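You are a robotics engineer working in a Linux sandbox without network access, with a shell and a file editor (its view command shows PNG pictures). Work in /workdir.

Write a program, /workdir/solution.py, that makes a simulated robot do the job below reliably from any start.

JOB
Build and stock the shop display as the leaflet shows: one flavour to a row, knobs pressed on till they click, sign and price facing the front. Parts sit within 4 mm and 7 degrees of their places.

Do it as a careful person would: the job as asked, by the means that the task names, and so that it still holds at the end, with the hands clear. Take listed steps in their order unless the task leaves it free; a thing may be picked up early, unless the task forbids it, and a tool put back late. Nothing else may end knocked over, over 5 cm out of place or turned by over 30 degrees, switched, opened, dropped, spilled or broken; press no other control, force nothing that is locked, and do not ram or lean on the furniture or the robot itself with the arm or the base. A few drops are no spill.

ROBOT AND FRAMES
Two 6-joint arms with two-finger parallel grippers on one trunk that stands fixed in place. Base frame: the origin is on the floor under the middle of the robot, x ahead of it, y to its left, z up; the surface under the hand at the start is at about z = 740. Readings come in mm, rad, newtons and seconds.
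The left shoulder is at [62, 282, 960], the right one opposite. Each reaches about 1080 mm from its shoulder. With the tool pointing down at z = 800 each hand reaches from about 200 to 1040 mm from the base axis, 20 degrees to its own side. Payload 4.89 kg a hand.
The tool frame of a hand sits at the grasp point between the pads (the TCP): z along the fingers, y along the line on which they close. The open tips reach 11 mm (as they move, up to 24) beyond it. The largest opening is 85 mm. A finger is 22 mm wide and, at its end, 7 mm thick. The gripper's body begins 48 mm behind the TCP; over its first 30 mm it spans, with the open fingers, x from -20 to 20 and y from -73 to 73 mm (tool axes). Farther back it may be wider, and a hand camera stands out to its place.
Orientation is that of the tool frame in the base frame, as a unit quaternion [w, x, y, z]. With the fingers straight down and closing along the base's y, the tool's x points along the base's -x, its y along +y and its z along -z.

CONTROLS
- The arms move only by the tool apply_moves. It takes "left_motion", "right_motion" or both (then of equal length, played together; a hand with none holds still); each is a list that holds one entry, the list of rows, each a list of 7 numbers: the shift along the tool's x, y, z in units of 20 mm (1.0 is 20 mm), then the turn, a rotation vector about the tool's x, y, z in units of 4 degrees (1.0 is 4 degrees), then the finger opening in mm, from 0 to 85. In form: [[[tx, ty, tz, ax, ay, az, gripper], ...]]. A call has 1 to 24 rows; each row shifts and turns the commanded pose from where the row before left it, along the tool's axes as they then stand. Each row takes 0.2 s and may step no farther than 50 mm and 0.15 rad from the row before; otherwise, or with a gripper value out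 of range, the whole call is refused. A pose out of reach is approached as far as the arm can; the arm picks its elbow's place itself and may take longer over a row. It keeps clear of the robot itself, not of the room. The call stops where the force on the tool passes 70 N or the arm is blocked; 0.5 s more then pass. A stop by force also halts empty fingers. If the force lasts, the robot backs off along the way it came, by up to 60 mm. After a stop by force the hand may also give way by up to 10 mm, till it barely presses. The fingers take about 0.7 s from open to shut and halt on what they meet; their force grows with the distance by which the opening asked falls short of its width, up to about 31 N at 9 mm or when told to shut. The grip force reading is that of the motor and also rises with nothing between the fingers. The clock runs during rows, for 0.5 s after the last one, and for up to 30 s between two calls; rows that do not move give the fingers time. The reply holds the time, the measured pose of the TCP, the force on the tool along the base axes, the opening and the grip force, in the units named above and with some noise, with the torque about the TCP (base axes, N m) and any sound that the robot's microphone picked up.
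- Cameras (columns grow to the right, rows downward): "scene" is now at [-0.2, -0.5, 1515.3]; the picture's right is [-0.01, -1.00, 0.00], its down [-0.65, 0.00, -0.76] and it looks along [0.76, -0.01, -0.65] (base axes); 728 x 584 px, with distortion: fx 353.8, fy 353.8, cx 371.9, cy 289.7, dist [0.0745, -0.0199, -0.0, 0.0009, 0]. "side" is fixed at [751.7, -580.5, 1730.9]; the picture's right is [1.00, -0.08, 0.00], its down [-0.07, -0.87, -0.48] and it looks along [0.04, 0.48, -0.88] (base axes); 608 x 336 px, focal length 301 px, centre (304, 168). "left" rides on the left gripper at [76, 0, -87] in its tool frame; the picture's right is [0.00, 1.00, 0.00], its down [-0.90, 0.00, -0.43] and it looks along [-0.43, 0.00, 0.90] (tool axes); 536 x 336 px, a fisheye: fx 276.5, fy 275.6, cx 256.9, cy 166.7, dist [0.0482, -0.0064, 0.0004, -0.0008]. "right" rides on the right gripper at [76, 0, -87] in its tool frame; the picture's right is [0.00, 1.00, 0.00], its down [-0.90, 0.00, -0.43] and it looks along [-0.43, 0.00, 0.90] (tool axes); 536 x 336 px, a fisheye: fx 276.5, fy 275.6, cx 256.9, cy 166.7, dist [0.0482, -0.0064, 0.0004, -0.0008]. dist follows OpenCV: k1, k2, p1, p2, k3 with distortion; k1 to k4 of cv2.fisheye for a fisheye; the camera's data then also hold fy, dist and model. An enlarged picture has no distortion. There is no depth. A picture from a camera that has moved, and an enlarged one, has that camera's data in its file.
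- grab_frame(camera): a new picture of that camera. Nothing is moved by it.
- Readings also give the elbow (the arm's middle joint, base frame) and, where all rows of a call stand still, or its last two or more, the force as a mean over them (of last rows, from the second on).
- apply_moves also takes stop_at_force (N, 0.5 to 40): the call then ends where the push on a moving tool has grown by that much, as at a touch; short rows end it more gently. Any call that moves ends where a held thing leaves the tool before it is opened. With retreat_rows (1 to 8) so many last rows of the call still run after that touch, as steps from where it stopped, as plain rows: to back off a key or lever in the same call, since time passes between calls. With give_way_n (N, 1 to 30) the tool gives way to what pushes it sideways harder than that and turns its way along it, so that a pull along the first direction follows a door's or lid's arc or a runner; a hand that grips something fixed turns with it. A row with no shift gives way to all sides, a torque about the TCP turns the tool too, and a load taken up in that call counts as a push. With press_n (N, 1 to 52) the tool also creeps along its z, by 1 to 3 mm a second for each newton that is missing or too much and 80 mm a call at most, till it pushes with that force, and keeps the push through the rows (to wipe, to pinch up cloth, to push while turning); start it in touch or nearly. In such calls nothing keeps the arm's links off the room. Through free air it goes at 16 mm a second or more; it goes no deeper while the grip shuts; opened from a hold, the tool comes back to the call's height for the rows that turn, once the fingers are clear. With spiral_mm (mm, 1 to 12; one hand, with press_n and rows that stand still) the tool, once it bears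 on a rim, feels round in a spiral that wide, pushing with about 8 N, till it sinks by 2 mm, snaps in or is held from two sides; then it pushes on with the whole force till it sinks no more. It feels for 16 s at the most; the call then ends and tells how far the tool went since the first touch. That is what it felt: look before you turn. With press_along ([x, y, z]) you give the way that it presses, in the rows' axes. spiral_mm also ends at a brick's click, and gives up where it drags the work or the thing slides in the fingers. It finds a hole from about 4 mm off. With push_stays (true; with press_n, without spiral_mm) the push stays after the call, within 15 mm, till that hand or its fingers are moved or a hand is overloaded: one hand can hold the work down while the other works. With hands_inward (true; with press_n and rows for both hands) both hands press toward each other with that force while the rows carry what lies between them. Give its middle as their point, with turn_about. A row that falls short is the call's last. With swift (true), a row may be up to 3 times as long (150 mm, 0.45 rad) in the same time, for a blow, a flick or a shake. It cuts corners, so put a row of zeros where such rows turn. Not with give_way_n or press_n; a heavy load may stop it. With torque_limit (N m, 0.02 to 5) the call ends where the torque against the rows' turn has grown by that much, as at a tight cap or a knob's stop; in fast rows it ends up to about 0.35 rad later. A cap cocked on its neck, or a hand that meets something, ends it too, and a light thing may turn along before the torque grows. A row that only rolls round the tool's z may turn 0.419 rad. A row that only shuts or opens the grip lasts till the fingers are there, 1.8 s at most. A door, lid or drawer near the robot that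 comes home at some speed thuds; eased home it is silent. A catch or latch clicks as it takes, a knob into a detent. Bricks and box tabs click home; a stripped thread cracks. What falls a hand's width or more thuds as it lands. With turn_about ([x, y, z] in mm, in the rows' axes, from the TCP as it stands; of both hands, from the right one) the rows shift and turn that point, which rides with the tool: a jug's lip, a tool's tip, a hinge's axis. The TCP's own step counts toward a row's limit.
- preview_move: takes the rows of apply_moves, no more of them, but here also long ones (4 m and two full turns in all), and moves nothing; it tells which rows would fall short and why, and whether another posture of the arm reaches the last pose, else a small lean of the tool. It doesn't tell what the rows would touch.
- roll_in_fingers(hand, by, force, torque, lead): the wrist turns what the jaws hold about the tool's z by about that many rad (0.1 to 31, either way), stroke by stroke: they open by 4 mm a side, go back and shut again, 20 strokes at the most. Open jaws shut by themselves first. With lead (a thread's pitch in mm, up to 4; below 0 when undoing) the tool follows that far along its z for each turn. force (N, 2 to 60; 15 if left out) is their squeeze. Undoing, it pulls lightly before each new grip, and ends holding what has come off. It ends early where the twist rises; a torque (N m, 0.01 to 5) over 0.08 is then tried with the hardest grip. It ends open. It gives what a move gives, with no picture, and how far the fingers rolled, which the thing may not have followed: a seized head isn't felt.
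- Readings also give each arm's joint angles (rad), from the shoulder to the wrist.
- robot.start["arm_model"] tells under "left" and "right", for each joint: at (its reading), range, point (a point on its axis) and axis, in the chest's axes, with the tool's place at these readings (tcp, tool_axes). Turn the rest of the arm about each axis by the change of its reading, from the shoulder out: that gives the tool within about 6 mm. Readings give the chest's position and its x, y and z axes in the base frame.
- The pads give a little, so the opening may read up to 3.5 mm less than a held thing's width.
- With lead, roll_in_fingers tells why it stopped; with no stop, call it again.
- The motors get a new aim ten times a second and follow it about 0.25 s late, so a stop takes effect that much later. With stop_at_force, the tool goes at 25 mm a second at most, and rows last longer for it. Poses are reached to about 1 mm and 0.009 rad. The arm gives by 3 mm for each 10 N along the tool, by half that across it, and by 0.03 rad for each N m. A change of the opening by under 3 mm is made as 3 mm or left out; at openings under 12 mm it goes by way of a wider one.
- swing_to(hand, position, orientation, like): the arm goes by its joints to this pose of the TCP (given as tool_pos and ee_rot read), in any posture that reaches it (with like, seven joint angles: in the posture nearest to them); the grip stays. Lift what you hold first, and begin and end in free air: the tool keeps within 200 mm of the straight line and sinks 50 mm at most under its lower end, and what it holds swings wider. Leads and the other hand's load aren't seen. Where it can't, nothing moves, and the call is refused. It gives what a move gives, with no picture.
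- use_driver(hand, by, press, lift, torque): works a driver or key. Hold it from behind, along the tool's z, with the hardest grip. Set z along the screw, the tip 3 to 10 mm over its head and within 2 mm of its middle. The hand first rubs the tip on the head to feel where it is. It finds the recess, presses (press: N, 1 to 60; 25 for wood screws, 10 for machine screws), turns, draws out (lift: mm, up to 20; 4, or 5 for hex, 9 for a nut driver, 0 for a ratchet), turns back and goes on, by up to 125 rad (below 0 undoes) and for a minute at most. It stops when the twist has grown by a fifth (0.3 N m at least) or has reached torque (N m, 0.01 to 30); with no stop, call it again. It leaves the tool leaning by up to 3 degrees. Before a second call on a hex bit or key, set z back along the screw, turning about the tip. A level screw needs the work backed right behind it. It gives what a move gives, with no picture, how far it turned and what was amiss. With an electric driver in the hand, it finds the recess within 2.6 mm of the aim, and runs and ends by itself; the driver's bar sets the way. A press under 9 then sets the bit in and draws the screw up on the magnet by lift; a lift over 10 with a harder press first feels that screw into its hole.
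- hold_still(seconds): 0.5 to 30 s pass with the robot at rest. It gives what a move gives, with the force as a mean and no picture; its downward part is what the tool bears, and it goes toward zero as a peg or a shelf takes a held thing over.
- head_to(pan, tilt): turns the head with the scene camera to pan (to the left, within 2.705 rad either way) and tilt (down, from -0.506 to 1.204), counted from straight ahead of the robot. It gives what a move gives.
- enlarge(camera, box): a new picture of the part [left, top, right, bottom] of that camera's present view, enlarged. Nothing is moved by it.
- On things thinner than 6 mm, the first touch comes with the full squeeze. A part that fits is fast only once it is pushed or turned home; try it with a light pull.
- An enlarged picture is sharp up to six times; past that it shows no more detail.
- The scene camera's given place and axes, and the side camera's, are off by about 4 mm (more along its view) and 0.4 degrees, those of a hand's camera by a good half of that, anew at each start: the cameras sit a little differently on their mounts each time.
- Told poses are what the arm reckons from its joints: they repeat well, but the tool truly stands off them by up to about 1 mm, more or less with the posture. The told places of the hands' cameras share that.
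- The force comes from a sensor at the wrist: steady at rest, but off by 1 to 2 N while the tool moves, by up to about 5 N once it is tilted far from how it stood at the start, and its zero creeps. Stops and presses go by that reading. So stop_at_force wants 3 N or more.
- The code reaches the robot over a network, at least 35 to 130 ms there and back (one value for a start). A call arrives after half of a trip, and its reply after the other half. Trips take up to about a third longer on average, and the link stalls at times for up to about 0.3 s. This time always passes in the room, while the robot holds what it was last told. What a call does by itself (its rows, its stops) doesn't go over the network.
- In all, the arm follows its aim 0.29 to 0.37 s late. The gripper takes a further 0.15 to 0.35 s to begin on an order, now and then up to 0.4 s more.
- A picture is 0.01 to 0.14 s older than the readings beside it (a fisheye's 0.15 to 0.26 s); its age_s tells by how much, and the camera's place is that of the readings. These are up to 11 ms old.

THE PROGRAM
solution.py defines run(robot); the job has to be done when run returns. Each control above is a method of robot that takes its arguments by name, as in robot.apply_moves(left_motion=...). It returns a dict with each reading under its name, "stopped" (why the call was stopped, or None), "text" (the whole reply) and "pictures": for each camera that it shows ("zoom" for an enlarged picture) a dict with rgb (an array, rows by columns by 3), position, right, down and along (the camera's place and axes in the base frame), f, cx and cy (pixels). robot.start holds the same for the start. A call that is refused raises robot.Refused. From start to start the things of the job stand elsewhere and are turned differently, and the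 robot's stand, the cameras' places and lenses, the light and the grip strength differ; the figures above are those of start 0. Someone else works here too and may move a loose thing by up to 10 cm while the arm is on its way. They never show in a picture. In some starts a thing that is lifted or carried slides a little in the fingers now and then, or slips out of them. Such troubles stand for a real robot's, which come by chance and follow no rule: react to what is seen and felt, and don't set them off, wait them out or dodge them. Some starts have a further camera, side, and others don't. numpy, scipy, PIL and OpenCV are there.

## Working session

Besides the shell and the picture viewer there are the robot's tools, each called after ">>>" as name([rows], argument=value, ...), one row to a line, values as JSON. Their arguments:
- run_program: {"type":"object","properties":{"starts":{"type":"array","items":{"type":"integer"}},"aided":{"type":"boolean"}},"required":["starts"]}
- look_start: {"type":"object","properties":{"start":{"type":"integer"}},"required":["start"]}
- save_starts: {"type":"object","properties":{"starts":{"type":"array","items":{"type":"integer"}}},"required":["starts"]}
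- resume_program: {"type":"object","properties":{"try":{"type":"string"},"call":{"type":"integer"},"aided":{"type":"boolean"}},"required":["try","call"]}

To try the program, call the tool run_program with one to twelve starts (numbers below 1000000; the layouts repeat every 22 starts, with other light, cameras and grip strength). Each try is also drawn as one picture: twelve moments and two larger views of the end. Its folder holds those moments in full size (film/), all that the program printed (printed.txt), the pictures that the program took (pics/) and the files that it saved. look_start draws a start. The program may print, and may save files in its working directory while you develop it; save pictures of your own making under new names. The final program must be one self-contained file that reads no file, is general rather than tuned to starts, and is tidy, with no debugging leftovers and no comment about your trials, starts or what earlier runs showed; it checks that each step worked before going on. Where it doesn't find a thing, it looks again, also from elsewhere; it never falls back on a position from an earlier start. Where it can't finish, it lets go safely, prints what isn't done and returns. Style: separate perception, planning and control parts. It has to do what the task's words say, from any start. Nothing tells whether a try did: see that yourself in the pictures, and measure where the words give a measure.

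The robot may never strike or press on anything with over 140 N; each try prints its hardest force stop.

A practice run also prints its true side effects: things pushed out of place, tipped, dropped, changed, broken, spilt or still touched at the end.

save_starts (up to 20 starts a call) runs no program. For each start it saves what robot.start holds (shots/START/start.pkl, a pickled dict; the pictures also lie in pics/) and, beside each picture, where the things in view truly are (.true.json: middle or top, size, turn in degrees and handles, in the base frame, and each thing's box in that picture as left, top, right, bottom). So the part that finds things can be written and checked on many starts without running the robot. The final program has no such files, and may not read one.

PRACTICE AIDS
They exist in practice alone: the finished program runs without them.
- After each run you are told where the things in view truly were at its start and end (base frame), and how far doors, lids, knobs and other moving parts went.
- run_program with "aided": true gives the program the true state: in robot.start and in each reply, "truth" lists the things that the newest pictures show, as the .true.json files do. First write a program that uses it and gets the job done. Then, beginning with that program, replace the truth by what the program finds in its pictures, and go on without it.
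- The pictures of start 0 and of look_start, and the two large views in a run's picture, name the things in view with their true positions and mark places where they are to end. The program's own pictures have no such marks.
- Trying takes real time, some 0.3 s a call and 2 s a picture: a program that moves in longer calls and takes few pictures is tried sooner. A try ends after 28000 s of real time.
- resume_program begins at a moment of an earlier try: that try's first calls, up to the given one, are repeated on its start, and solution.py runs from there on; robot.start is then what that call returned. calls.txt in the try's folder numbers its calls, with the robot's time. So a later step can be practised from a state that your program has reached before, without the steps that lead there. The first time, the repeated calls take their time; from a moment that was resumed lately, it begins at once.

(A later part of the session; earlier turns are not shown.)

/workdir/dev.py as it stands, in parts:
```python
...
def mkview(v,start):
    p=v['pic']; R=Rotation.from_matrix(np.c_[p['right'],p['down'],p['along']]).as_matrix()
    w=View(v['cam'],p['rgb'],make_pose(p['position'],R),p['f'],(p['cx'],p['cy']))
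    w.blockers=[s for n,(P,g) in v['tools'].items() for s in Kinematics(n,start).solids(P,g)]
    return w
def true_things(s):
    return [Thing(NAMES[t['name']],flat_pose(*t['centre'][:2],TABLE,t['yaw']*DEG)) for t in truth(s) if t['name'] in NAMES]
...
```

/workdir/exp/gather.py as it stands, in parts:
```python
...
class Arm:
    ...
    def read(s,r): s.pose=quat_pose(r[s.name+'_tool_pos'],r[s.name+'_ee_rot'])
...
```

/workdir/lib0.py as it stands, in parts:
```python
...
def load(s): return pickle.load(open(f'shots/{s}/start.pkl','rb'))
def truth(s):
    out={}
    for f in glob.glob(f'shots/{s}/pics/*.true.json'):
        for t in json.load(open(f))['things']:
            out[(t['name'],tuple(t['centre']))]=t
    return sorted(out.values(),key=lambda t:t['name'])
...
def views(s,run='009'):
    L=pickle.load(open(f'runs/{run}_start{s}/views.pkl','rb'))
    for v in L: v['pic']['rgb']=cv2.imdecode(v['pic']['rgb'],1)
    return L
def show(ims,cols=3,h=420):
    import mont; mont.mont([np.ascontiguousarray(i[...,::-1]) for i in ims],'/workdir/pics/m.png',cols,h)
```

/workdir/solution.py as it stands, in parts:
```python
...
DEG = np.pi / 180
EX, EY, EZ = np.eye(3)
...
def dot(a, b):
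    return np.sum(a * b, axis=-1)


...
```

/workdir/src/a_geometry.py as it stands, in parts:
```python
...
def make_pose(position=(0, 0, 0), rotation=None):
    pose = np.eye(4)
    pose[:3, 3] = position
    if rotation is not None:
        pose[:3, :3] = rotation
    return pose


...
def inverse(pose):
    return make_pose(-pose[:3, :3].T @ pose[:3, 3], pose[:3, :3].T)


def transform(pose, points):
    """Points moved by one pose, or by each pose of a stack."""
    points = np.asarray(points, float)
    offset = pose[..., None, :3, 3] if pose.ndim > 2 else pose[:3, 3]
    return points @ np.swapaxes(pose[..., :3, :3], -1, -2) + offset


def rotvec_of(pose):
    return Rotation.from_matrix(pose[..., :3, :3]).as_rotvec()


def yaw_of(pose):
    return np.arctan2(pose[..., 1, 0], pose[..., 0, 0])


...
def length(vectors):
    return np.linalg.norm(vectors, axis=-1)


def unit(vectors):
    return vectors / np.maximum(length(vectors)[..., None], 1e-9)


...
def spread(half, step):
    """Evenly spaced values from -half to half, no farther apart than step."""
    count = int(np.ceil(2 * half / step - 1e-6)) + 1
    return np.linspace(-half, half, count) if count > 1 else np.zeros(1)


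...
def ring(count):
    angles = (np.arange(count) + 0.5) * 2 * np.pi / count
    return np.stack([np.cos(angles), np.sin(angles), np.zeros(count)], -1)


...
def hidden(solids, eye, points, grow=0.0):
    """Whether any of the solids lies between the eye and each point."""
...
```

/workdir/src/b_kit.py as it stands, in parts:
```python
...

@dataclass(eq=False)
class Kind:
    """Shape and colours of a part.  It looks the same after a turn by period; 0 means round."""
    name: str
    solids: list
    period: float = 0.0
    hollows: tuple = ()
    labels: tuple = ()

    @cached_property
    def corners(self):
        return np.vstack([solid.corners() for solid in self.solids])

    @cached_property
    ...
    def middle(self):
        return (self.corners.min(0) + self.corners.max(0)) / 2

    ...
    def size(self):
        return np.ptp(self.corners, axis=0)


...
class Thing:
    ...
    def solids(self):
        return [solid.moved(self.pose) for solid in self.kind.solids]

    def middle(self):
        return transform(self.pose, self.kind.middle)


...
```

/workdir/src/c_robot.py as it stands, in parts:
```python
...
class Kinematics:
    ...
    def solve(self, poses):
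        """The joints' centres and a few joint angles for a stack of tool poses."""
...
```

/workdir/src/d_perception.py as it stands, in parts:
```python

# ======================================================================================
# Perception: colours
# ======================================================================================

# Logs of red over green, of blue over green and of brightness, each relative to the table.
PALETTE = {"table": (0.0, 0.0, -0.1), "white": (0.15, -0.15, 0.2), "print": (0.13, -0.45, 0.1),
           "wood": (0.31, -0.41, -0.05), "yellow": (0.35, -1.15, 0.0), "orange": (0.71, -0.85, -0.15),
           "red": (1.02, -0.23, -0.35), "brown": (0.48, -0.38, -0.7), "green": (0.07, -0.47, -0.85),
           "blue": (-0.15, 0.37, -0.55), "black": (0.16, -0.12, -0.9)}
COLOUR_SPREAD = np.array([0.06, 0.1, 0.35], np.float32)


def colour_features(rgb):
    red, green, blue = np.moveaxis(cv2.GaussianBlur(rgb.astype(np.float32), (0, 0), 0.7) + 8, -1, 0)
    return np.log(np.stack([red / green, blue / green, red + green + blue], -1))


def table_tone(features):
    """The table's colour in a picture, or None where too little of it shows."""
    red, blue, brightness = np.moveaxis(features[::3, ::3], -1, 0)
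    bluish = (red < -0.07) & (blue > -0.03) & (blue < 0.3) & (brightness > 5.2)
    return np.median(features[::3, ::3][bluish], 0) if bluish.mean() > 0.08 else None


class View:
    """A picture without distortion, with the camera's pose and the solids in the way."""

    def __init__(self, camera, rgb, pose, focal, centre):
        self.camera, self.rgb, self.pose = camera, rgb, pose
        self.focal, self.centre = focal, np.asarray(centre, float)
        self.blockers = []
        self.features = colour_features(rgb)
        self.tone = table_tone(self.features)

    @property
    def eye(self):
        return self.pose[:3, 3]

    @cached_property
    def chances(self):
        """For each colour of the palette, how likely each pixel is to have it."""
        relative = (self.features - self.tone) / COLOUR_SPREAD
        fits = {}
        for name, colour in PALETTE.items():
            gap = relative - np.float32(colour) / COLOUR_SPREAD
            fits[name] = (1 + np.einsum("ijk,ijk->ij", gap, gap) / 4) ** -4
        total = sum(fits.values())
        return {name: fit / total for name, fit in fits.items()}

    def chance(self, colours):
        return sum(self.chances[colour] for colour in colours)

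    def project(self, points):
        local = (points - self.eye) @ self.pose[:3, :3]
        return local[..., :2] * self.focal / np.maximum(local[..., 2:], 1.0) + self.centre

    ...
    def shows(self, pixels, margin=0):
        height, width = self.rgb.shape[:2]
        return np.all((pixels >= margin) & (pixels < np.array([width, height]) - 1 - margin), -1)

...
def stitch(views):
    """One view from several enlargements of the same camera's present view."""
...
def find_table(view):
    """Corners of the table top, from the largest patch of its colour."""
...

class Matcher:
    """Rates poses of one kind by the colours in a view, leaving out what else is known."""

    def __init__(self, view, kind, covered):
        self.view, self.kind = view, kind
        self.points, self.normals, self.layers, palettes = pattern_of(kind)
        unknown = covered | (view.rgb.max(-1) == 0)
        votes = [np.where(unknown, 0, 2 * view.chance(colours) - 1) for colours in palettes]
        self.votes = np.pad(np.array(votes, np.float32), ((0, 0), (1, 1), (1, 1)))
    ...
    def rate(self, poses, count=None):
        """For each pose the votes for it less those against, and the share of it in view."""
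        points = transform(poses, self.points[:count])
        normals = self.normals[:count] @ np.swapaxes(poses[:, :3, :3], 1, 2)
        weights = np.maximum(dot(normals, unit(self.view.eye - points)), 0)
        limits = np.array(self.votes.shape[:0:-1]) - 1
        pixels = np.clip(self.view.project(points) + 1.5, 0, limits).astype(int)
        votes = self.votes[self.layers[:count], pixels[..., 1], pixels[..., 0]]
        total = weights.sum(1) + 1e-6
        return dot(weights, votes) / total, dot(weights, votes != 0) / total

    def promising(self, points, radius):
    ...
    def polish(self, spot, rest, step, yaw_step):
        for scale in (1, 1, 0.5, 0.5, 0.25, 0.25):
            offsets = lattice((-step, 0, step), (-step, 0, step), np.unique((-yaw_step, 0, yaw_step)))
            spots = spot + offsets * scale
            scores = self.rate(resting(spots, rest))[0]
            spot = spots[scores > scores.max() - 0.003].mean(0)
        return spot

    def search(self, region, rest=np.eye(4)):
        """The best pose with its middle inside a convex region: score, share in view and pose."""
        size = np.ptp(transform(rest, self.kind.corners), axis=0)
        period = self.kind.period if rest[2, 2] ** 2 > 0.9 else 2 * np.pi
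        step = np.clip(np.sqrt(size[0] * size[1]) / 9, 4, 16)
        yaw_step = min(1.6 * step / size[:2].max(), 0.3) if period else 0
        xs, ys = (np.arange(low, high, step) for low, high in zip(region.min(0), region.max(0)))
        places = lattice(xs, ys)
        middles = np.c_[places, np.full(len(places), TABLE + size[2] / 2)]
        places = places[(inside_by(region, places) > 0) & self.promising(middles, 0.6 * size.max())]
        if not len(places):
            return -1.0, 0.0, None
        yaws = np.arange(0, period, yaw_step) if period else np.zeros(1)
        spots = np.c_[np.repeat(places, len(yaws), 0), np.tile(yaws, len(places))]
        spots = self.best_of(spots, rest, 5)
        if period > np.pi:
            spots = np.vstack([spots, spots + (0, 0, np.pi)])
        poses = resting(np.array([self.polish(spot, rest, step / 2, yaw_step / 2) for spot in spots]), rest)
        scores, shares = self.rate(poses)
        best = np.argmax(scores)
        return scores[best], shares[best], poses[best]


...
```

View /workdir/pics/m.png

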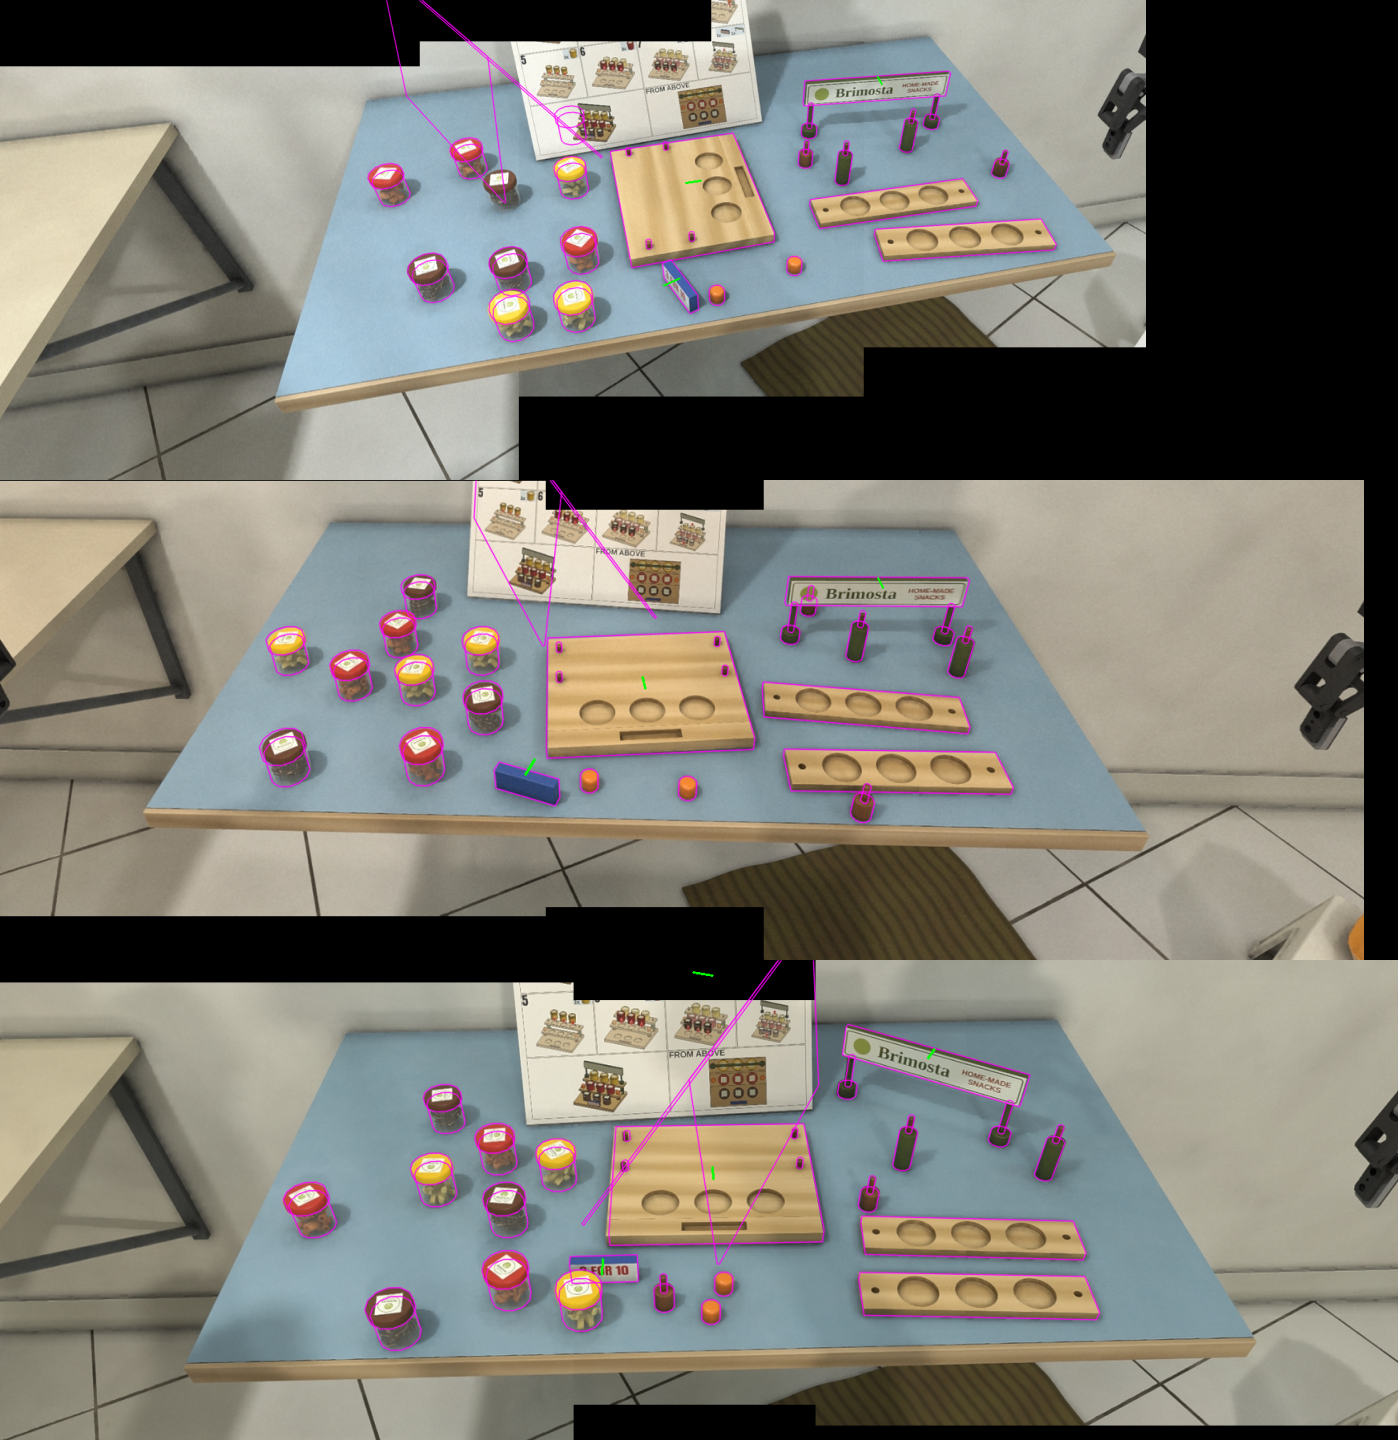

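```bash
cd /workdir; python3 - <<'E'
s=open('src/d_perception.py').read()
s=s.replace('''        """For each pose the votes for it less those against, and the share of it in view."""''','''        """For each pose: votes for it less those against, votes cast, and votes possible."""''')
s=s.replace('''        total = weights.sum(1) + 1e-6
        return dot(weights, votes) / total, dot(weights, votes != 0) / total
''','''        return dot(weights, votes), dot(weights, votes != 0), weights.sum(1) + 1e-6
''')
s=s.replace("scores > scores.max() - 0.003","scores > scores.max() - 0.3")
s=s.replace('''        """The best pose with its middle inside a convex region: score, share in view and pose."""''','''        """The best match with its middle inside a convex region."""''')
s=s.replace("return -1.0, 0.0, None","return Match(None, -1.0, 0.0)")
s=s.replace('''        scores, shares = self.rate(poses)
        best = np.argmax(scores)
        return scores[best], shares[best], poses[best]
''','''        return self.judge(poses[np.argmax(self.rate(poses)[0])])

    def judge(self, pose):
        net, cast, possible = np.ravel(self.rate(pose[None]))
        return Match(pose, net / possible, cast / possible)
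''')
s=s.replace('''class Matcher:''','''@dataclass
class Match:
    """A pose, how well the colours bear it out (-1 to 1), and the share of the thing in view."""
    pose: np.ndarray
    score: float
    share: float

    @property
    def good(self):
        return self.share > 0.4 and self.score > max(0.25, 0.42 * self.share)


class Matcher:''')
s+='''

# ======================================================================================
# Perception: exact poses from edges
# ======================================================================================

def edge_rows(solid, step):
    """Points along a solid's edges, each edge being a tube as thick as its fillet.

    A row holds the point on the tube's axis, the tangent, the normals of the two faces
    that meet there, and the tube's radius.
    """
    half, rows = solid.half, []

    def add(points, tangents, first, second, radius):
        rows.append(np.column_stack(np.broadcast_arrays(points, tangents, first, second)
                                    + (np.full(len(points), radius),)))

    if solid.round:
        outward = ring(max(12, int(2 * np.pi * half[0] / step)))
        for end, fillet in zip((-EZ, EZ), solid.fillets):
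            add(outward * (half[0] - fillet) + end * (half[2] - fillet), np.cross(EZ, outward),
                outward, end, fillet)
        axis = spread(half[2] - max(solid.fillets) - 1, step)[:, None] * EZ
        for tangent in (EZ, -EZ):
            add(axis, tangent, 0.0, 0.0, half[0])
    else:
        fillet = solid.fillets[0]
        for axis in range(3):
            tangent, across, up = np.roll(np.eye(3), -axis, 0)
            along = spread(half[axis] - 1.5, step)[:, None] * tangent
            for first, second in itertools.product((across, -across), (up, -up)):
                add(along + (first + second) * (half - fillet), tangent, first, second, fillet)
    rows = np.vstack(rows)
    rows[:, 3:12] = (rows[:, 3:12].reshape(-1, 3) @ solid.pose[:3, :3].T).reshape(-1, 9)
    rows[:, :3] = transform(solid.pose, rows[:, :3])
    return rows


@lru_cache(maxsize=None)
def edges_of(kind):
    """Edge rows of a kind: for each solid, and for the rim of each hollow."""
    step = np.clip(kind.size.max() / 40, 1.5, 4)
    groups = [(edge_rows(solid, step), solid.colours, False) for solid in kind.solids]
    for hollow in kind.hollows:
        rows = edge_rows(hollow, step)
        on_top = np.maximum(rows[:, 8], rows[:, 11]) > 0.9
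        groups.append((rows[on_top], hollow.colours, True))
    return groups


def visible_edges(rows, rim, eye):
    """Edge points seen from the eye, their normals across the line of sight, and which are outlines."""
    points, tangents, first, second = rows[:, :12].reshape(-1, 4, 3).transpose(1, 0, 2)
    toward = unit(eye - points)
    normals = unit(np.cross(tangents, toward))
    mantle = length(first) < 0.5
    facing = np.stack([dot(first, toward), dot(second, toward)])
    if rim:
        sides = np.where(first[:, 2:] > 0.9, second, first)
        return points, -normals * np.sign(dot(normals, sides))[:, None], toward[:, 2] > 0.2, ~mantle & False
    crease = facing.min(0) > 0.1
    outline = mantle | (facing.prod(0) < 0)
    lit = np.where((facing[0] > facing[1])[:, None], first, second)
    normals *= np.where(mantle | (dot(normals, np.where(crease[:, None], lit, first + second)) > 0), 1, -1)[:, None]
    sine = np.where(mantle, rows[:, 12] / length(np.cross(eye - points, tangents)), 0)[:, None]
    normals = normals * np.sqrt(1 - np.minimum(sine, 1) ** 2) + np.cross(normals, tangents) * sine
    bulge = np.where(crease[:, None], unit(first + second), normals)
    return points + bulge * rows[:, 12:], normals, outline | (crease & (rows[:, 12] < 1.2)), outline


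def sample(image, pixels):
    return cv2.remap(image, pixels.astype(np.float32), None, cv2.INTER_LINEAR, borderMode=cv2.BORDER_REPLICATE)


def seek_edges(view, points, normals, outline, colours, rim, reach):
    """How far along its normal each edge point is seen, in mm, the size of a pixel, and a weight."""
    pixels = view.project(points)
    across = view.project(points + 0.1 * normals) - pixels
    sideways = view.project(points + 0.1 * np.cross(normals, unit(points - view.eye))) - pixels
    direction = unit(sideways)[:, ::-1] * (1, -1)
    direction *= np.sign(dot(direction, across))[:, None]
    pixel_size = 0.1 / dot(direction, across)
    step = np.maximum(reach / pixel_size, 2.5) / 16
    steps = np.arange(-17, 18)
    line = pixels[:, None] + (step[:, None] * steps)[..., None] * direction[:, None]
    nudge = (np.maximum(step, 0.8)[:, None] * direction)[:, None]
    change = sample(view.smooth, line + nudge) - sample(view.smooth, line - nudge)
    contrast = np.maximum(-change.sum(-1) / 1.7, 0) if rim else length(change)
    merit = np.sqrt(contrast) * (1 - 0.6 * (steps / 17) ** 2)
    if colours:
        chance, aside = view.chance(colours), (2.5 * direction)[:, None]
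        same_beyond = sample(chance, line + aside)
        merit *= (0.1 + sample(chance, line - aside)) * np.where(outline[:, None], 1 - 0.6 * same_beyond,
                                                                 0.3 + 0.7 * same_beyond)
    peaks = (contrast[:, 1:-1] >= contrast[:, :-2]) & (contrast[:, 1:-1] > contrast[:, 2:])
    merit = merit[:, 1:-1] * peaks
    best, index = merit.argmax(1) + 1, np.arange(len(points))
    before, peak, after = (contrast[index, best + k] for k in (-1, 0, 1))
    between = np.clip(0.5 * (after - before) / np.maximum(2 * peak - before - after, 1e-6), -0.5, 0.5)
    weight = np.clip(merit.max(1) / 2.5 - 0.3, 0, 1)
    return (steps[best] + between) * step * pixel_size, pixel_size, weight


def measure_edges(view, thing, others, reach):
    """Rows of point, normal, offset, pixel size and weight for a thing's edges that are in view."""
    eye, found = transform(inverse(thing.pose), view.eye), []
    own = [solid for solid in thing.solids() if solid.colours]
    for part, (rows, colours, rim) in enumerate(edges_of(thing.kind)):
        points, normals, usable, outline = visible_edges(rows, rim, eye)
        points, normals = transform(thing.pose, points), normals @ thing.pose[:3, :3].T
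        usable &= view.shows(view.project(points), 5)
        found.append(np.c_[points, normals, outline, np.full(len(points), part)][usable])
    found = np.vstack(found)
    probes = found[:, :3] + 1.5 * unit(view.eye - found[:, :3])
    found = found[~(hidden(own, view.eye, probes, -0.3) | hidden(others, view.eye, probes, 0.3)
                    | hidden(view.blockers, view.eye, probes, 1.0))]
    result = [np.zeros((0, 10))]
    for part, (_, colours, rim) in enumerate(edges_of(thing.kind)):
        rows = found[found[:, 7] == part]
        if len(rows):
            seen = seek_edges(view, rows[:, :3], rows[:, 3:6], rows[:, 6] > 0, colours, rim, reach)
            result.append(np.column_stack((rows[:, :6],) + seen + (rows[:, 7],)))
    return np.vstack(result)


def small_motion(step):
    return make_pose(step[:3], Rotation.from_rotvec(step[3:]).as_matrix())


def sensitivity(frame, points, normals):
    """How far each point moves along its normal with a small motion of a frame."""
    points, normals = transform(inverse(frame), points), normals @ frame[:3, :3]
    return np.c_[normals, np.cross(points, normals)]


@dataclass(eq=False)
class Unknown:
    """Things that move as one, and how far they may be off along and about a frame's axes."""
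    things: list
    frame: np.ndarray
    doubt: tuple
    agreement: float = 0.0
    count: int = 0

    def move(self, step):
        motion = self.frame @ small_motion(step) @ inverse(self.frame)
        for thing in self.things:
            thing.pose = motion @ thing.pose
        self.frame = motion @ self.frame


def fit_edges(views, unknowns, things, reach=5.0, cameras=None):
    """Moves the unknowns till their edges lie on those in the views.

    The things are all that may stand in the way.  cameras gives, by name, the doubt in
    the mounting of each camera that is to be fitted as well.
    """
    cameras = cameras or {}
    doubts = np.ravel([unknown.doubt for unknown in unknowns] + list(cameras.values()))
    columns = {key: slice(6 * k, 6 * k + 6) for k, key in enumerate(list(unknowns) + list(cameras))}
    total = np.zeros(len(doubts))
    for reach in np.maximum(reach * np.array([1, 0.8, 0.55, 0.35, 0.22, 0.15, 0.15]), 0.7):
        blocks = []
        for unknown in unknowns:
            agreeing = []
            for view in views:
                rows = np.vstack([measure_edges(view, thing, opaque_solids(things, thing), reach)
                                  for thing in unknown.things])
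                offsets, pixel_sizes, weights = rows[:, 6:9].T
                slopes = np.zeros((len(rows), len(doubts)))
                slopes[:, columns[unknown]] = sensitivity(unknown.frame, rows[:, :3], rows[:, 3:6])
                if view.camera in cameras:
                    slopes[:, columns[view.camera]] = -sensitivity(view.pose, rows[:, :3], rows[:, 3:6])
                noise = np.hypot(0.4 * pixel_sizes, 0.12)
                trust = weights / noise ** 2 * min(1.0, 40 / max(weights.sum(), 1))
                blocks.append(np.c_[slopes, offsets, trust, np.maximum(1.5 * noise, 0.2 * reach)])
                agreeing.append((np.abs(offsets) < 3 * noise) & (weights > 0.2))
            agreeing = np.concatenate(agreeing)
            unknown.count, unknown.agreement = len(agreeing), agreeing.sum() / max(len(agreeing), 1)
        step = robust_step(np.vstack(blocks), doubts, total)
        total += step
        for unknown in unknowns:
            unknown.move(step[columns[unknown]])
        for view in views:
            if view.camera in cameras:
                view.pose = view.pose @ small_motion(step[columns[view.camera]])


def opaque_solids(things, but):
    return [solid for thing in things if thing is not but for solid in thing.solids() if solid.colours]


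def robust_step(rows, doubts, so_far):
    """Least squares step for rows of slopes, offset, trust and scale, with outliers played down."""
    slopes, (offsets, trust, scales) = rows[:, :-3], rows[:, -3:].T
    step = np.zeros(len(doubts))
    for widening in (4, 2, 1, 1):
        weights = trust / (1 + ((offsets - slopes @ step) / (widening * scales)) ** 2)
        step = np.linalg.solve(slopes.T @ (slopes * weights[:, None]) + np.diag(doubts ** -2.0),
                               slopes.T @ (weights * offsets) - so_far / doubts ** 2)
    return step
'''
s=s.replace('''    def chance(self, colours):''','''    @cached_property
    def smooth(self):
        return cv2.GaussianBlur(self.rgb.astype(np.float32), (0, 0), 0.8)

    def chance(self, colours):''')
open('src/d_perception.py','w').write(s)
E
cat >> dev.py <<'E'
def disc(c,r): return np.asarray(c)[:2]+r*ring(8)[:,:2]
def draw_edges(view,things,allthings=None,reach=1.5,k=2):
    img=cv2.resize(view.rgb,None,fx=k,fy=k,interpolation=cv2.INTER_CUBIC)
    for t in things:
        R=measure_edges(view,t,opaque_solids(allthings or things,t),reach)
        for r in R:
            p=((view.project(r[:3])+.5)*k-.5)*8; ok=abs(r[6])<3*np.hypot(.4*r[7],.12)
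            cv2.circle(img,(int(p[0]),int(p[1])),9,(255,255,255) if r[8]<.2 else (0,255,0) if ok else (255,0,255),-1,cv2.LINE_AA,3)
    return img
E
cat > /tmp/t.py <<'E'
from dev import *
ims=[]
for s in range(11):
    st=load(s); L=views(s); V=[mkview(v,st) for v in L]; T=true_things(s); t0=time.time()
    w=stitch(V[:3]); w.blockers=V[0].blockers; tab=find_table(w)
    B=[v for v,l in zip(V,L) if l['tag']=='base']
    m=Matcher(w,BASE,w.outline(w.blockers,10)).search(tab)
    flat=(20,20,.01,1e-4,1e-4,.2)
    b0=Thing(BASE,m.pose); fit_edges([w],[Unknown([b0],b0.pose,flat)],[b0],6)
    m=Matcher(B[1],BASE,B[1].outline(B[1].blockers,3)).search(disc(m.pose[:2,3],45))
    b=Thing(BASE,m.pose); u=Unknown([b],b.pose,flat); fit_edges(B[1:2],[u],[b],6)
    w.pose=b.pose@inverse(b0.pose)@w.pose
    told=[v.pose for v in B]; hand=(2.5,2.5,3,.005,.005,.005)
    u=Unknown([b],b.pose,(20,20,.01,1e-4,1e-4,.2)); fit_edges(B+[w],[u],[b],10,dict(left=hand,right=hand,scene=(20,20,20,.02,.02,.02)))
    tb=[t for t in T if t.kind is BASE][0]
    f=lambda d:' '.join('%5.1f'%x for x in np.r_[d[:3,3],rotvec_of(d)/DEG])
    print(s,'%.2f'%u.agreement,'base',(b.pose-tb.pose)[:2,3].round(1),round((yaw_of(b.pose)-yaw_of(tb.pose))/DEG,1),'L',f(inverse(told[0])@B[0].pose),'R',f(inverse(told[-1])@B[-1].pose),'S',f(inverse(V[0].pose)@w.pose),'%.0fs'%(time.time()-t0))
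    if s==10: ims=[draw_edges(B[i],[b]) for i in (0,4)]
show(ims,2,900)
E
python3 /tmp/t.py
```

```text
0 0.93 base [0.2 0.3] 0.7 L  -0.3  -0.6   1.7   0.0  -0.0  -0.2 R  -0.8   2.8  -0.9   0.1   0.1  -0.2 S   2.8   1.4   0.1  -0.1  -0.0  -0.3 2s
1 0.91 base [ 0.3 -0. ] 0.6 L  -0.0   1.1   0.1  -0.2   0.0   0.0 R   2.1   0.3  -2.1   0.0   0.4  -0.1 S   4.6   2.0  -0.3   0.2   0.1  -0.7 2s
2 0.89 base [0.5 1. ] 0.1 L  -0.3   0.8  -0.1  -0.0  -0.2  -0.3 R  -3.5   0.1  -2.6  -0.0   0.3  -0.0 S  -1.2   4.1   7.9  -0.2   0.0   0.1 2s
3 0.95 base [ 0.2 -1. ] 0.4 L   0.1  -2.8  -2.0   0.1   0.2  -0.2 R  -0.8  -0.8   2.3  -0.1  -0.0  -0.1 S   5.5  -1.3  -3.3  -0.2  -0.3  -0.5 2s
4 0.92 base [-0.9 -0.4] 0.1 L   0.7   1.1  -4.3   0.2  -0.1   0.1 R   1.2   0.4  -1.7   0.2  -0.2   0.2 S  -2.7   1.6   8.5  -0.5   0.2   0.3 2s
5 0.94 base [-0.3 -1. ] -0.3 L   0.2   1.6   2.2  -0.0  -0.1   0.3 R   0.4  -0.4  -2.6   0.2  -0.2   0.2 S  -2.4   5.4   5.2  -0.1   0.2   0.3 2s
6 0.91 base [0.5 0.7] 0.4 L   0.6  -2.6   2.9   0.2  -0.2  -0.2 R   0.3   0.9  -4.3  -0.0  -0.1  -0.1 S  -5.2  -0.4  -5.1   0.1  -0.1   0.2 2s
7 0.92 base [-0.2  1. ] 0.1 L   0.1   0.7   2.2   0.2  -0.1  -0.3 R   1.6   0.9  -4.8   0.2  -0.1   0.1 S  -1.0  -0.5   4.1   0.1  -0.2  -0.2 2s
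8 0.91 base [0.6 0.7] 0.5 L  -0.7  -0.8  -3.7  -0.0  -0.2   0.0 R  -0.9   1.4  -3.8  -0.1   0.4  -0.1 S  -0.8   4.1  -2.0  -0.3  -0.3  -0.0 2s
9 0.92 base [ 0.7 -0.9] 0.4 L  -0.6  -0.2  -1.6   0.2  -0.0  -0.1 R   1.3   2.9   3.5   0.0   0.0   0.0 S   6.1  -1.7   1.9   0.3  -0.6  -0.5 2s
10 0.92 base [-0.3 -0.6] 0.2 L  -2.3   1.1  -7.5  -0.2  -0.1   0.1 R   1.3   0.6  -2.8  -0.0   0.4  -0.3 S   0.3   1.4   2.7   0.1   0.3   0.1 2s
```

View /workdir/pics/m.png

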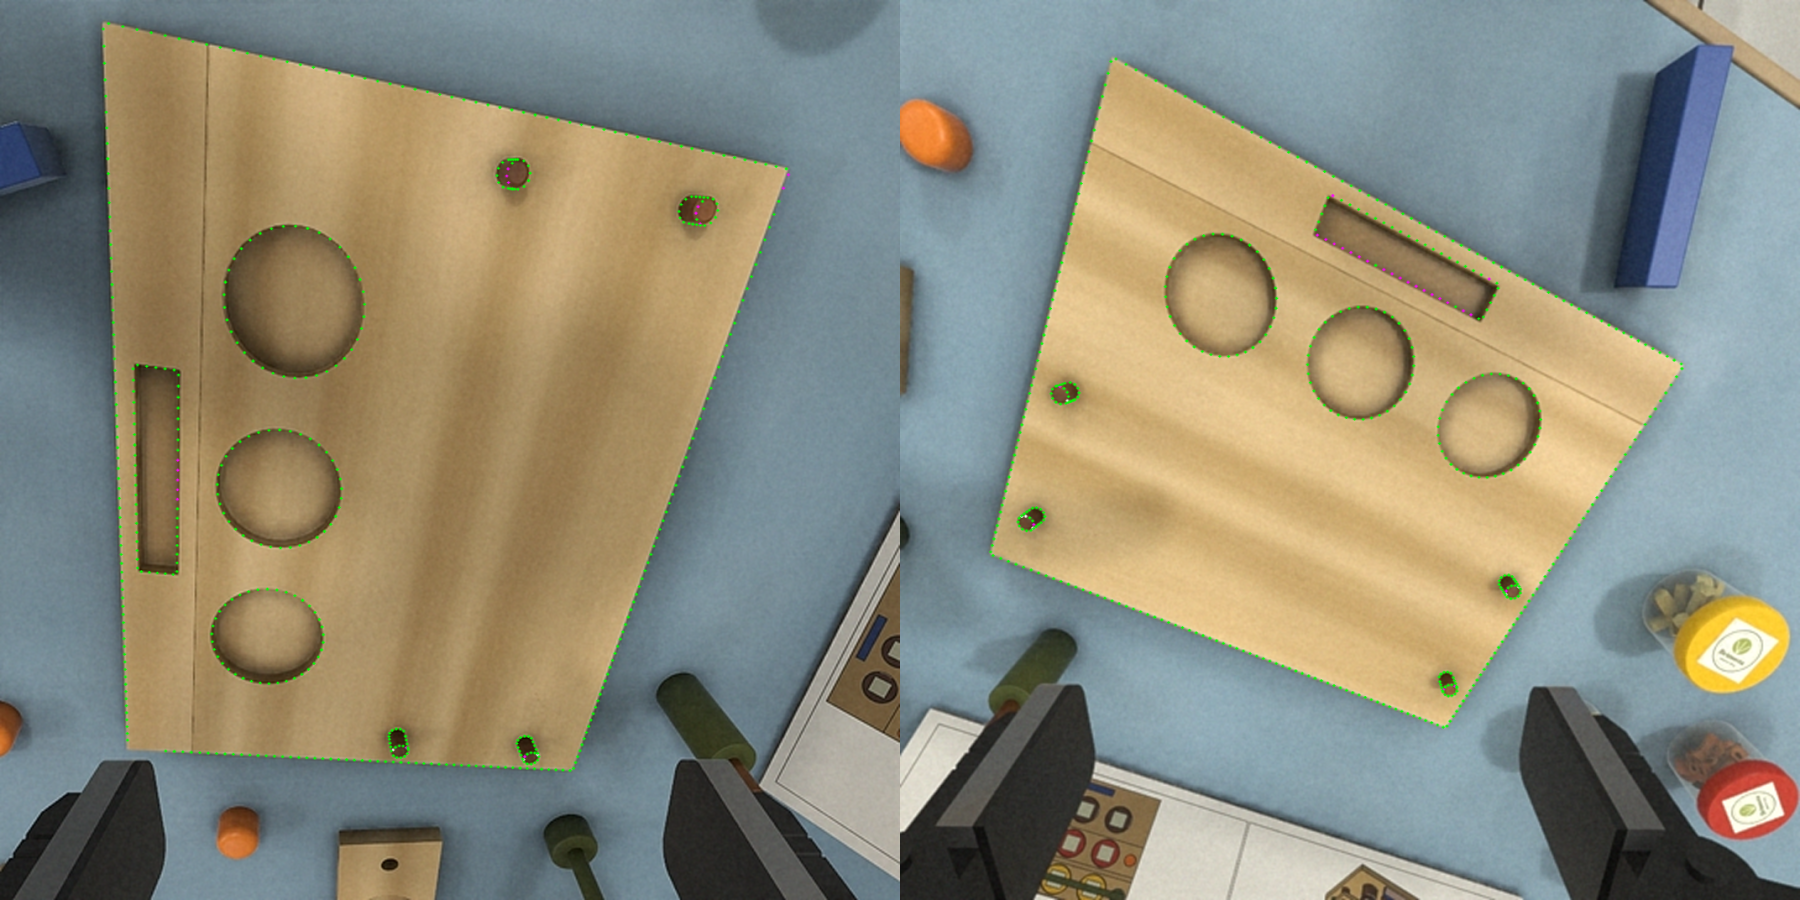

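```bash
cd /workdir; cat >> dev.py <<'E'
def calibrated(s):
    st=load(s); L=views(s); V=[mkview(v,st) for v in L]
    w=stitch(V[:3]); w.blockers=V[0].blockers; tab=find_table(w)
    B=[v for v,l in zip(V,L) if l['tag']=='base']; O=[v for v,l in zip(V,L) if l['tag']=='over']
    T=true_things(s); b=[t for t in T if t.kind is BASE][0]
    flat=(20,20,.01,1e-4,1e-4,.2)
    m=Matcher(w,BASE,w.outline(w.blockers,10)).search(disc(b.pose[:2,3],40))
    b0=Thing(BASE,m.pose); fit_edges([w],[Unknown([b0],b0.pose,flat)],[b0],6)
    w.pose=b.pose@inverse(b0.pose)@w.pose; told={v.camera:v.pose for v in B}; hand=(2.5,2.5,3,.005,.005,.005)
    fit_edges(B+[w],[Unknown([b],b.pose,flat)],[b],10,dict(left=hand,right=hand,scene=(20,20,20,.02,.02,.02)))
    new={v.camera:v.pose for v in B}
    for v in O: v.pose=v.pose@inverse(told[v.camera])@new[v.camera]
    return T,w,B,O,tab
def regress(kind,rows):
    R=np.vstack(rows); R=R[(R[:,8]>.5)&(np.abs(R[:,6])<2)]; parts=list(kind.solids)+list(kind.hollows)
    for i,p in enumerate(parts):
        r=R[R[:,9]==i]
        if len(r)<20: continue
        q=r[:,:3]-p.pose[:3,3]; n=r[:,3:6]; hollow=i>=len(kind.solids)
        top=q[:,2]>p.half[2]-max(p.fillets)-.3; bot=q[:,2]<-p.half[2]+max(p.fillets)+.3
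        if p.round: A=np.c_[n[:,:2],dot(n[:,:2],unit(q[:,:2])),n[:,2]*top,n[:,2]*bot]; lab='dx dy dr top bot'
        else: A=np.c_[n[:,:2],n[:,:2]*np.sign(q[:,:2])*(np.abs(q[:,:2])>p.half[:2]-1),n[:,2]*top,n[:,2]*bot]; lab='dx dy hx hy top bot'
        w=np.ones(len(r))
        for _ in range(8):
            x=np.linalg.solve(A.T@(A*w[:,None])+.3*np.eye(A.shape[1]),A.T@(w*r[:,6])); e=r[:,6]-A@x; w=1/(1+(e/.25)**2)
        print(kind.name,i,p.pose[:2,3],len(r),' '.join('%s %.2f'%z for z in zip(lab.split(),x)),'mad %.2f'%np.median(np.abs(e)))
def local_rows(view,t,T,reach=2):
    R=measure_edges(view,t,opaque_solids(T,t),reach); R[:,:3]=transform(inverse(t.pose),R[:,:3]); R[:,3:6]=R[:,3:6]@t.pose[:3,:3]; return R
E
cat > /tmp/t.py <<'E'
from dev import *
import collections
rows=collections.defaultdict(list); ims=[]
for s in range(11):
    T,w,B,O,tab=calibrated(s); ag=[]
    for t in T:
        for v in B+O+[w]:
            if not v.shows(v.project(t.middle()),20): continue
            if t.kind is BASE and v not in B: continue
            P=t.pose; u=Unknown([t],t.pose,(5,5,.01,1e-4,1e-4,.03 if t.kind.period else 1e-4)); fit_edges([v],[u],T,4)
            if u.agreement>.5 and u.count>30:
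                rows[t.kind].append(local_rows(v,t,T))
                if v is w: ag.append(length((t.pose-P)[:2,3]))
            t.pose=P
    print(s,'scene err',np.round(np.percentile(ag,[50,100]),1),len(ag))
for k in rows: regress(k,rows[k])
E
python3 /tmp/t.py
```

```text
0 scene err [1.9 2.9] 15
1 scene err [1.9 3.9] 15
2 scene err [2.3 4. ] 14
3 scene err [2.2 5.3] 14
4 scene err [1.3 2.6] 13
5 scene err [1.9 3.9] 14
6 scene err [1.  2.4] 15
7 scene err [1.9 3.5] 15
8 scene err [1.4 1.9] 14
9 scene err [1.7 4.6] 15
10 scene err [1.1 3.3] 14
yellow tub 0 [0. 0.] 3459 dx 0.05 dy 0.02 dr -0.26 top -0.31 bot 0.54 mad 0.23
yellow tub 1 [0. 0.] 2433 dx 0.05 dy -0.07 dr 0.05 top 0.00 bot 0.01 mad 0.32
base 0 [0. 0.] 16481 dx -0.01 dy -0.10 hx -0.01 hy -0.05 top 0.13 bot 1.05 mad 0.07
base 1 [-118.   15.] 1537 dx -0.06 dy 0.04 dr -0.05 top -0.37 bot 0.58 mad 0.11
base 2 [-118.   81.] 1549 dx -0.09 dy 0.11 dr -0.02 top -0.58 bot 0.63 mad 0.12
base 3 [118.  15.] 1538 dx 0.09 dy 0.02 dr -0.04 top -0.49 bot 0.62 mad 0.13
base 4 [118.  81.] 1506 dx 0.07 dy 0.03 dr -0.12 top -0.47 bot 0.63 mad 0.13
base 5 [-68. -51.] 2508 dx -0.01 dy -0.04 dr 0.07 top -0.10 bot 0.00 mad 0.09
base 6 [  0. -51.] 2508 dx 0.02 dy -0.04 dr 0.03 top -0.06 bot 0.00 mad 0.09
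base 7 [ 68. -51.] 2508 dx 0.05 dy -0.06 dr 0.03 top -0.12 bot 0.00 mad 0.08
base 8 [  0. -98.] 3432 dx 0.01 dy 0.90 hx 0.03 hy 0.08 top 0.01 bot 0.00 mad 0.08
shelf 0 [0. 0.] 10862 dx 0.05 dy -0.00 hx -0.02 hy -0.09 top -0.02 bot 0.16 mad 0.14
shelf 1 [-68.   0.] 2149 dx -0.02 dy 0.02 dr 0.08 top -0.17 bot 0.00 mad 0.11
shelf 2 [0. 0.] 2140 dx -0.01 dy -0.01 dr 0.06 top -0.13 bot 0.00 mad 0.11
shelf 3 [68.  0.] 2060 dx -0.02 dy -0.03 dr 0.06 top -0.08 bot 0.00 mad 0.12
shelf 4 [-118.    0.] 689 dx -0.10 dy -0.06 dr -0.29 top 0.10 bot 0.00 mad 0.17
shelf 5 [118.   0.] 628 dx 0.02 dy -0.07 dr -0.26 top 0.14 bot 0.00 mad 0.14
header sign 0 [0. 0.] 2679 dx 0.38 dy 0.85 hx -1.94 hy 1.35 top -1.00 bot -0.18 mad 0.17
header sign 1 [-118.    0.] 940 dx -0.20 dy 0.02 dr -0.23 top -0.06 bot -0.26 mad 0.20
header sign 2 [-118.    0.] 571 dx -0.12 dy 0.11 dr 0.30 top -1.20 bot 1.04 mad 0.15
header sign 3 [118.   0.] 704 dx 0.10 dy -0.05 dr -0.27 top 0.19 bot -0.07 mad 0.19
header sign 4 [118.   0.] 406 dx 0.14 dy 0.03 dr 0.27 top -0.46 bot 1.46 mad 0.13
red tub 0 [0. 0.] 10024 dx 0.03 dy 0.03 dr -0.22 top -0.46 bot 0.89 mad 0.23
red tub 1 [0. 0.] 6276 dx -0.04 dy -0.02 dr -0.06 top 0.00 bot -0.26 mad 0.36
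price block 0 [0. 0.] 2529 dx 0.02 dy 0.08 hx -0.21 hy -0.17 top -0.14 bot 0.46 mad 0.17
short post 0 [0. 0.] 5587 dx 0.01 dy -0.01 dr -0.14 top 0.58 bot -1.21 mad 0.20
short post 1 [0. 0.] 2495 dx -0.02 dy -0.01 dr -0.10 top -1.82 bot 1.10 mad 0.19
brown tub 0 [0. 0.] 10089 dx -0.04 dy 0.00 dr -0.24 top -0.51 bot 0.63 mad 0.26
brown tub 1 [0. 0.] 6545 dx 0.05 dy 0.04 dr -0.05 top 0.00 bot -0.15 mad 0.36
tall post 0 [0. 0.] 7217 dx 0.00 dy -0.01 dr -0.27 top 0.40 bot -1.18 mad 0.19
tall post 1 [0. 0.] 2645 dx 0.00 dy -0.02 dr -0.12 top -1.58 bot 1.09 mad 0.20
```

```bash
cd /workdir; python3 - <<'E'
from lib0 import *
seen=set()
for t in truth(0):
    if t['name'] not in seen: print(t['name'],t['size'],t['foot_top_z']); seen.add(t['name'])
d=load(0); print(d['arm_model']['right']['range']); print(d['text'][:1500])
E
grep -h -i "micro\|sound\|hear" runs/*/printed.txt | head -5
```

```text
cheese stick tub [52.0, 52.0, 52.0] [740.0, 792.0]
display base [270.0, 224.0, 33.0] [740.0, 773.0]
display shelf [270.0, 58.0, 12.0] [740.0, 752.0]
header sign [264.0, 28.0, 114.0] [740.0, 854.0]
macaroni tub [52.0, 52.0, 52.0] [740.0, 792.0]
price block [80.0, 14.0, 32.0] [740.0, 772.0]
short post [24.0, 24.0, 49.0] [740.0, 789.0]
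spiral cracker tub [52.0, 52.0, 52.0] [740.0, 792.0]
tall post [24.0, 24.0, 83.0] [740.0, 823.0]
[[-2.96706, 2.96706], [-1.65806, 1.95477], [0.0, 0.0], [0.03491, 2.86234], [-1.15192, 4.76475], [-2.96706, 2.96706], [-3.05433, 3.05433]]
clock: 0.0
left_tool_pos: [627.7, 293.2, 1027.9]
left_ee_rot: [0.001, 0.001, 1.0, 0.001]
left_wrist_force: [0.0, 0.0, 0.0]
left_wrist_torque: [0.0, 0.0, 0.0]
left_finger_gap: 85.3
left_finger_force: 0.0
left_joint angles: [-0.012, 0.209, 0.0, 1.635, 1.847, 1.573, -0.012]
left_elbow: [149.2, 413.9, 1376.1]
right_tool_pos: [602.8, -178.9, 998.8]
right_ee_rot: [0.0, 0.0, 1.0, 0.0]
right_wrist_force: [0.0, 0.0, 0.0]
right_wrist_torque: [0.0, 0.0, 0.0]
right_finger_gap: 85.3
right_finger_force: 0.0
right_joint angles: [0.19, 0.258, 0.0, 1.649, 1.909, 1.571, 0.19]
right_elbow: [164.9, -393.1, 1371.1]
chest position: [0.1, 0.0, 960.0]
chest axes: [[1.0, -0.0004, 0.0], [0.0004, 1.0, 0.0], [0.0, 0.0, 1.0]]
head pan, tilt: [-0.007, 0.702]
```

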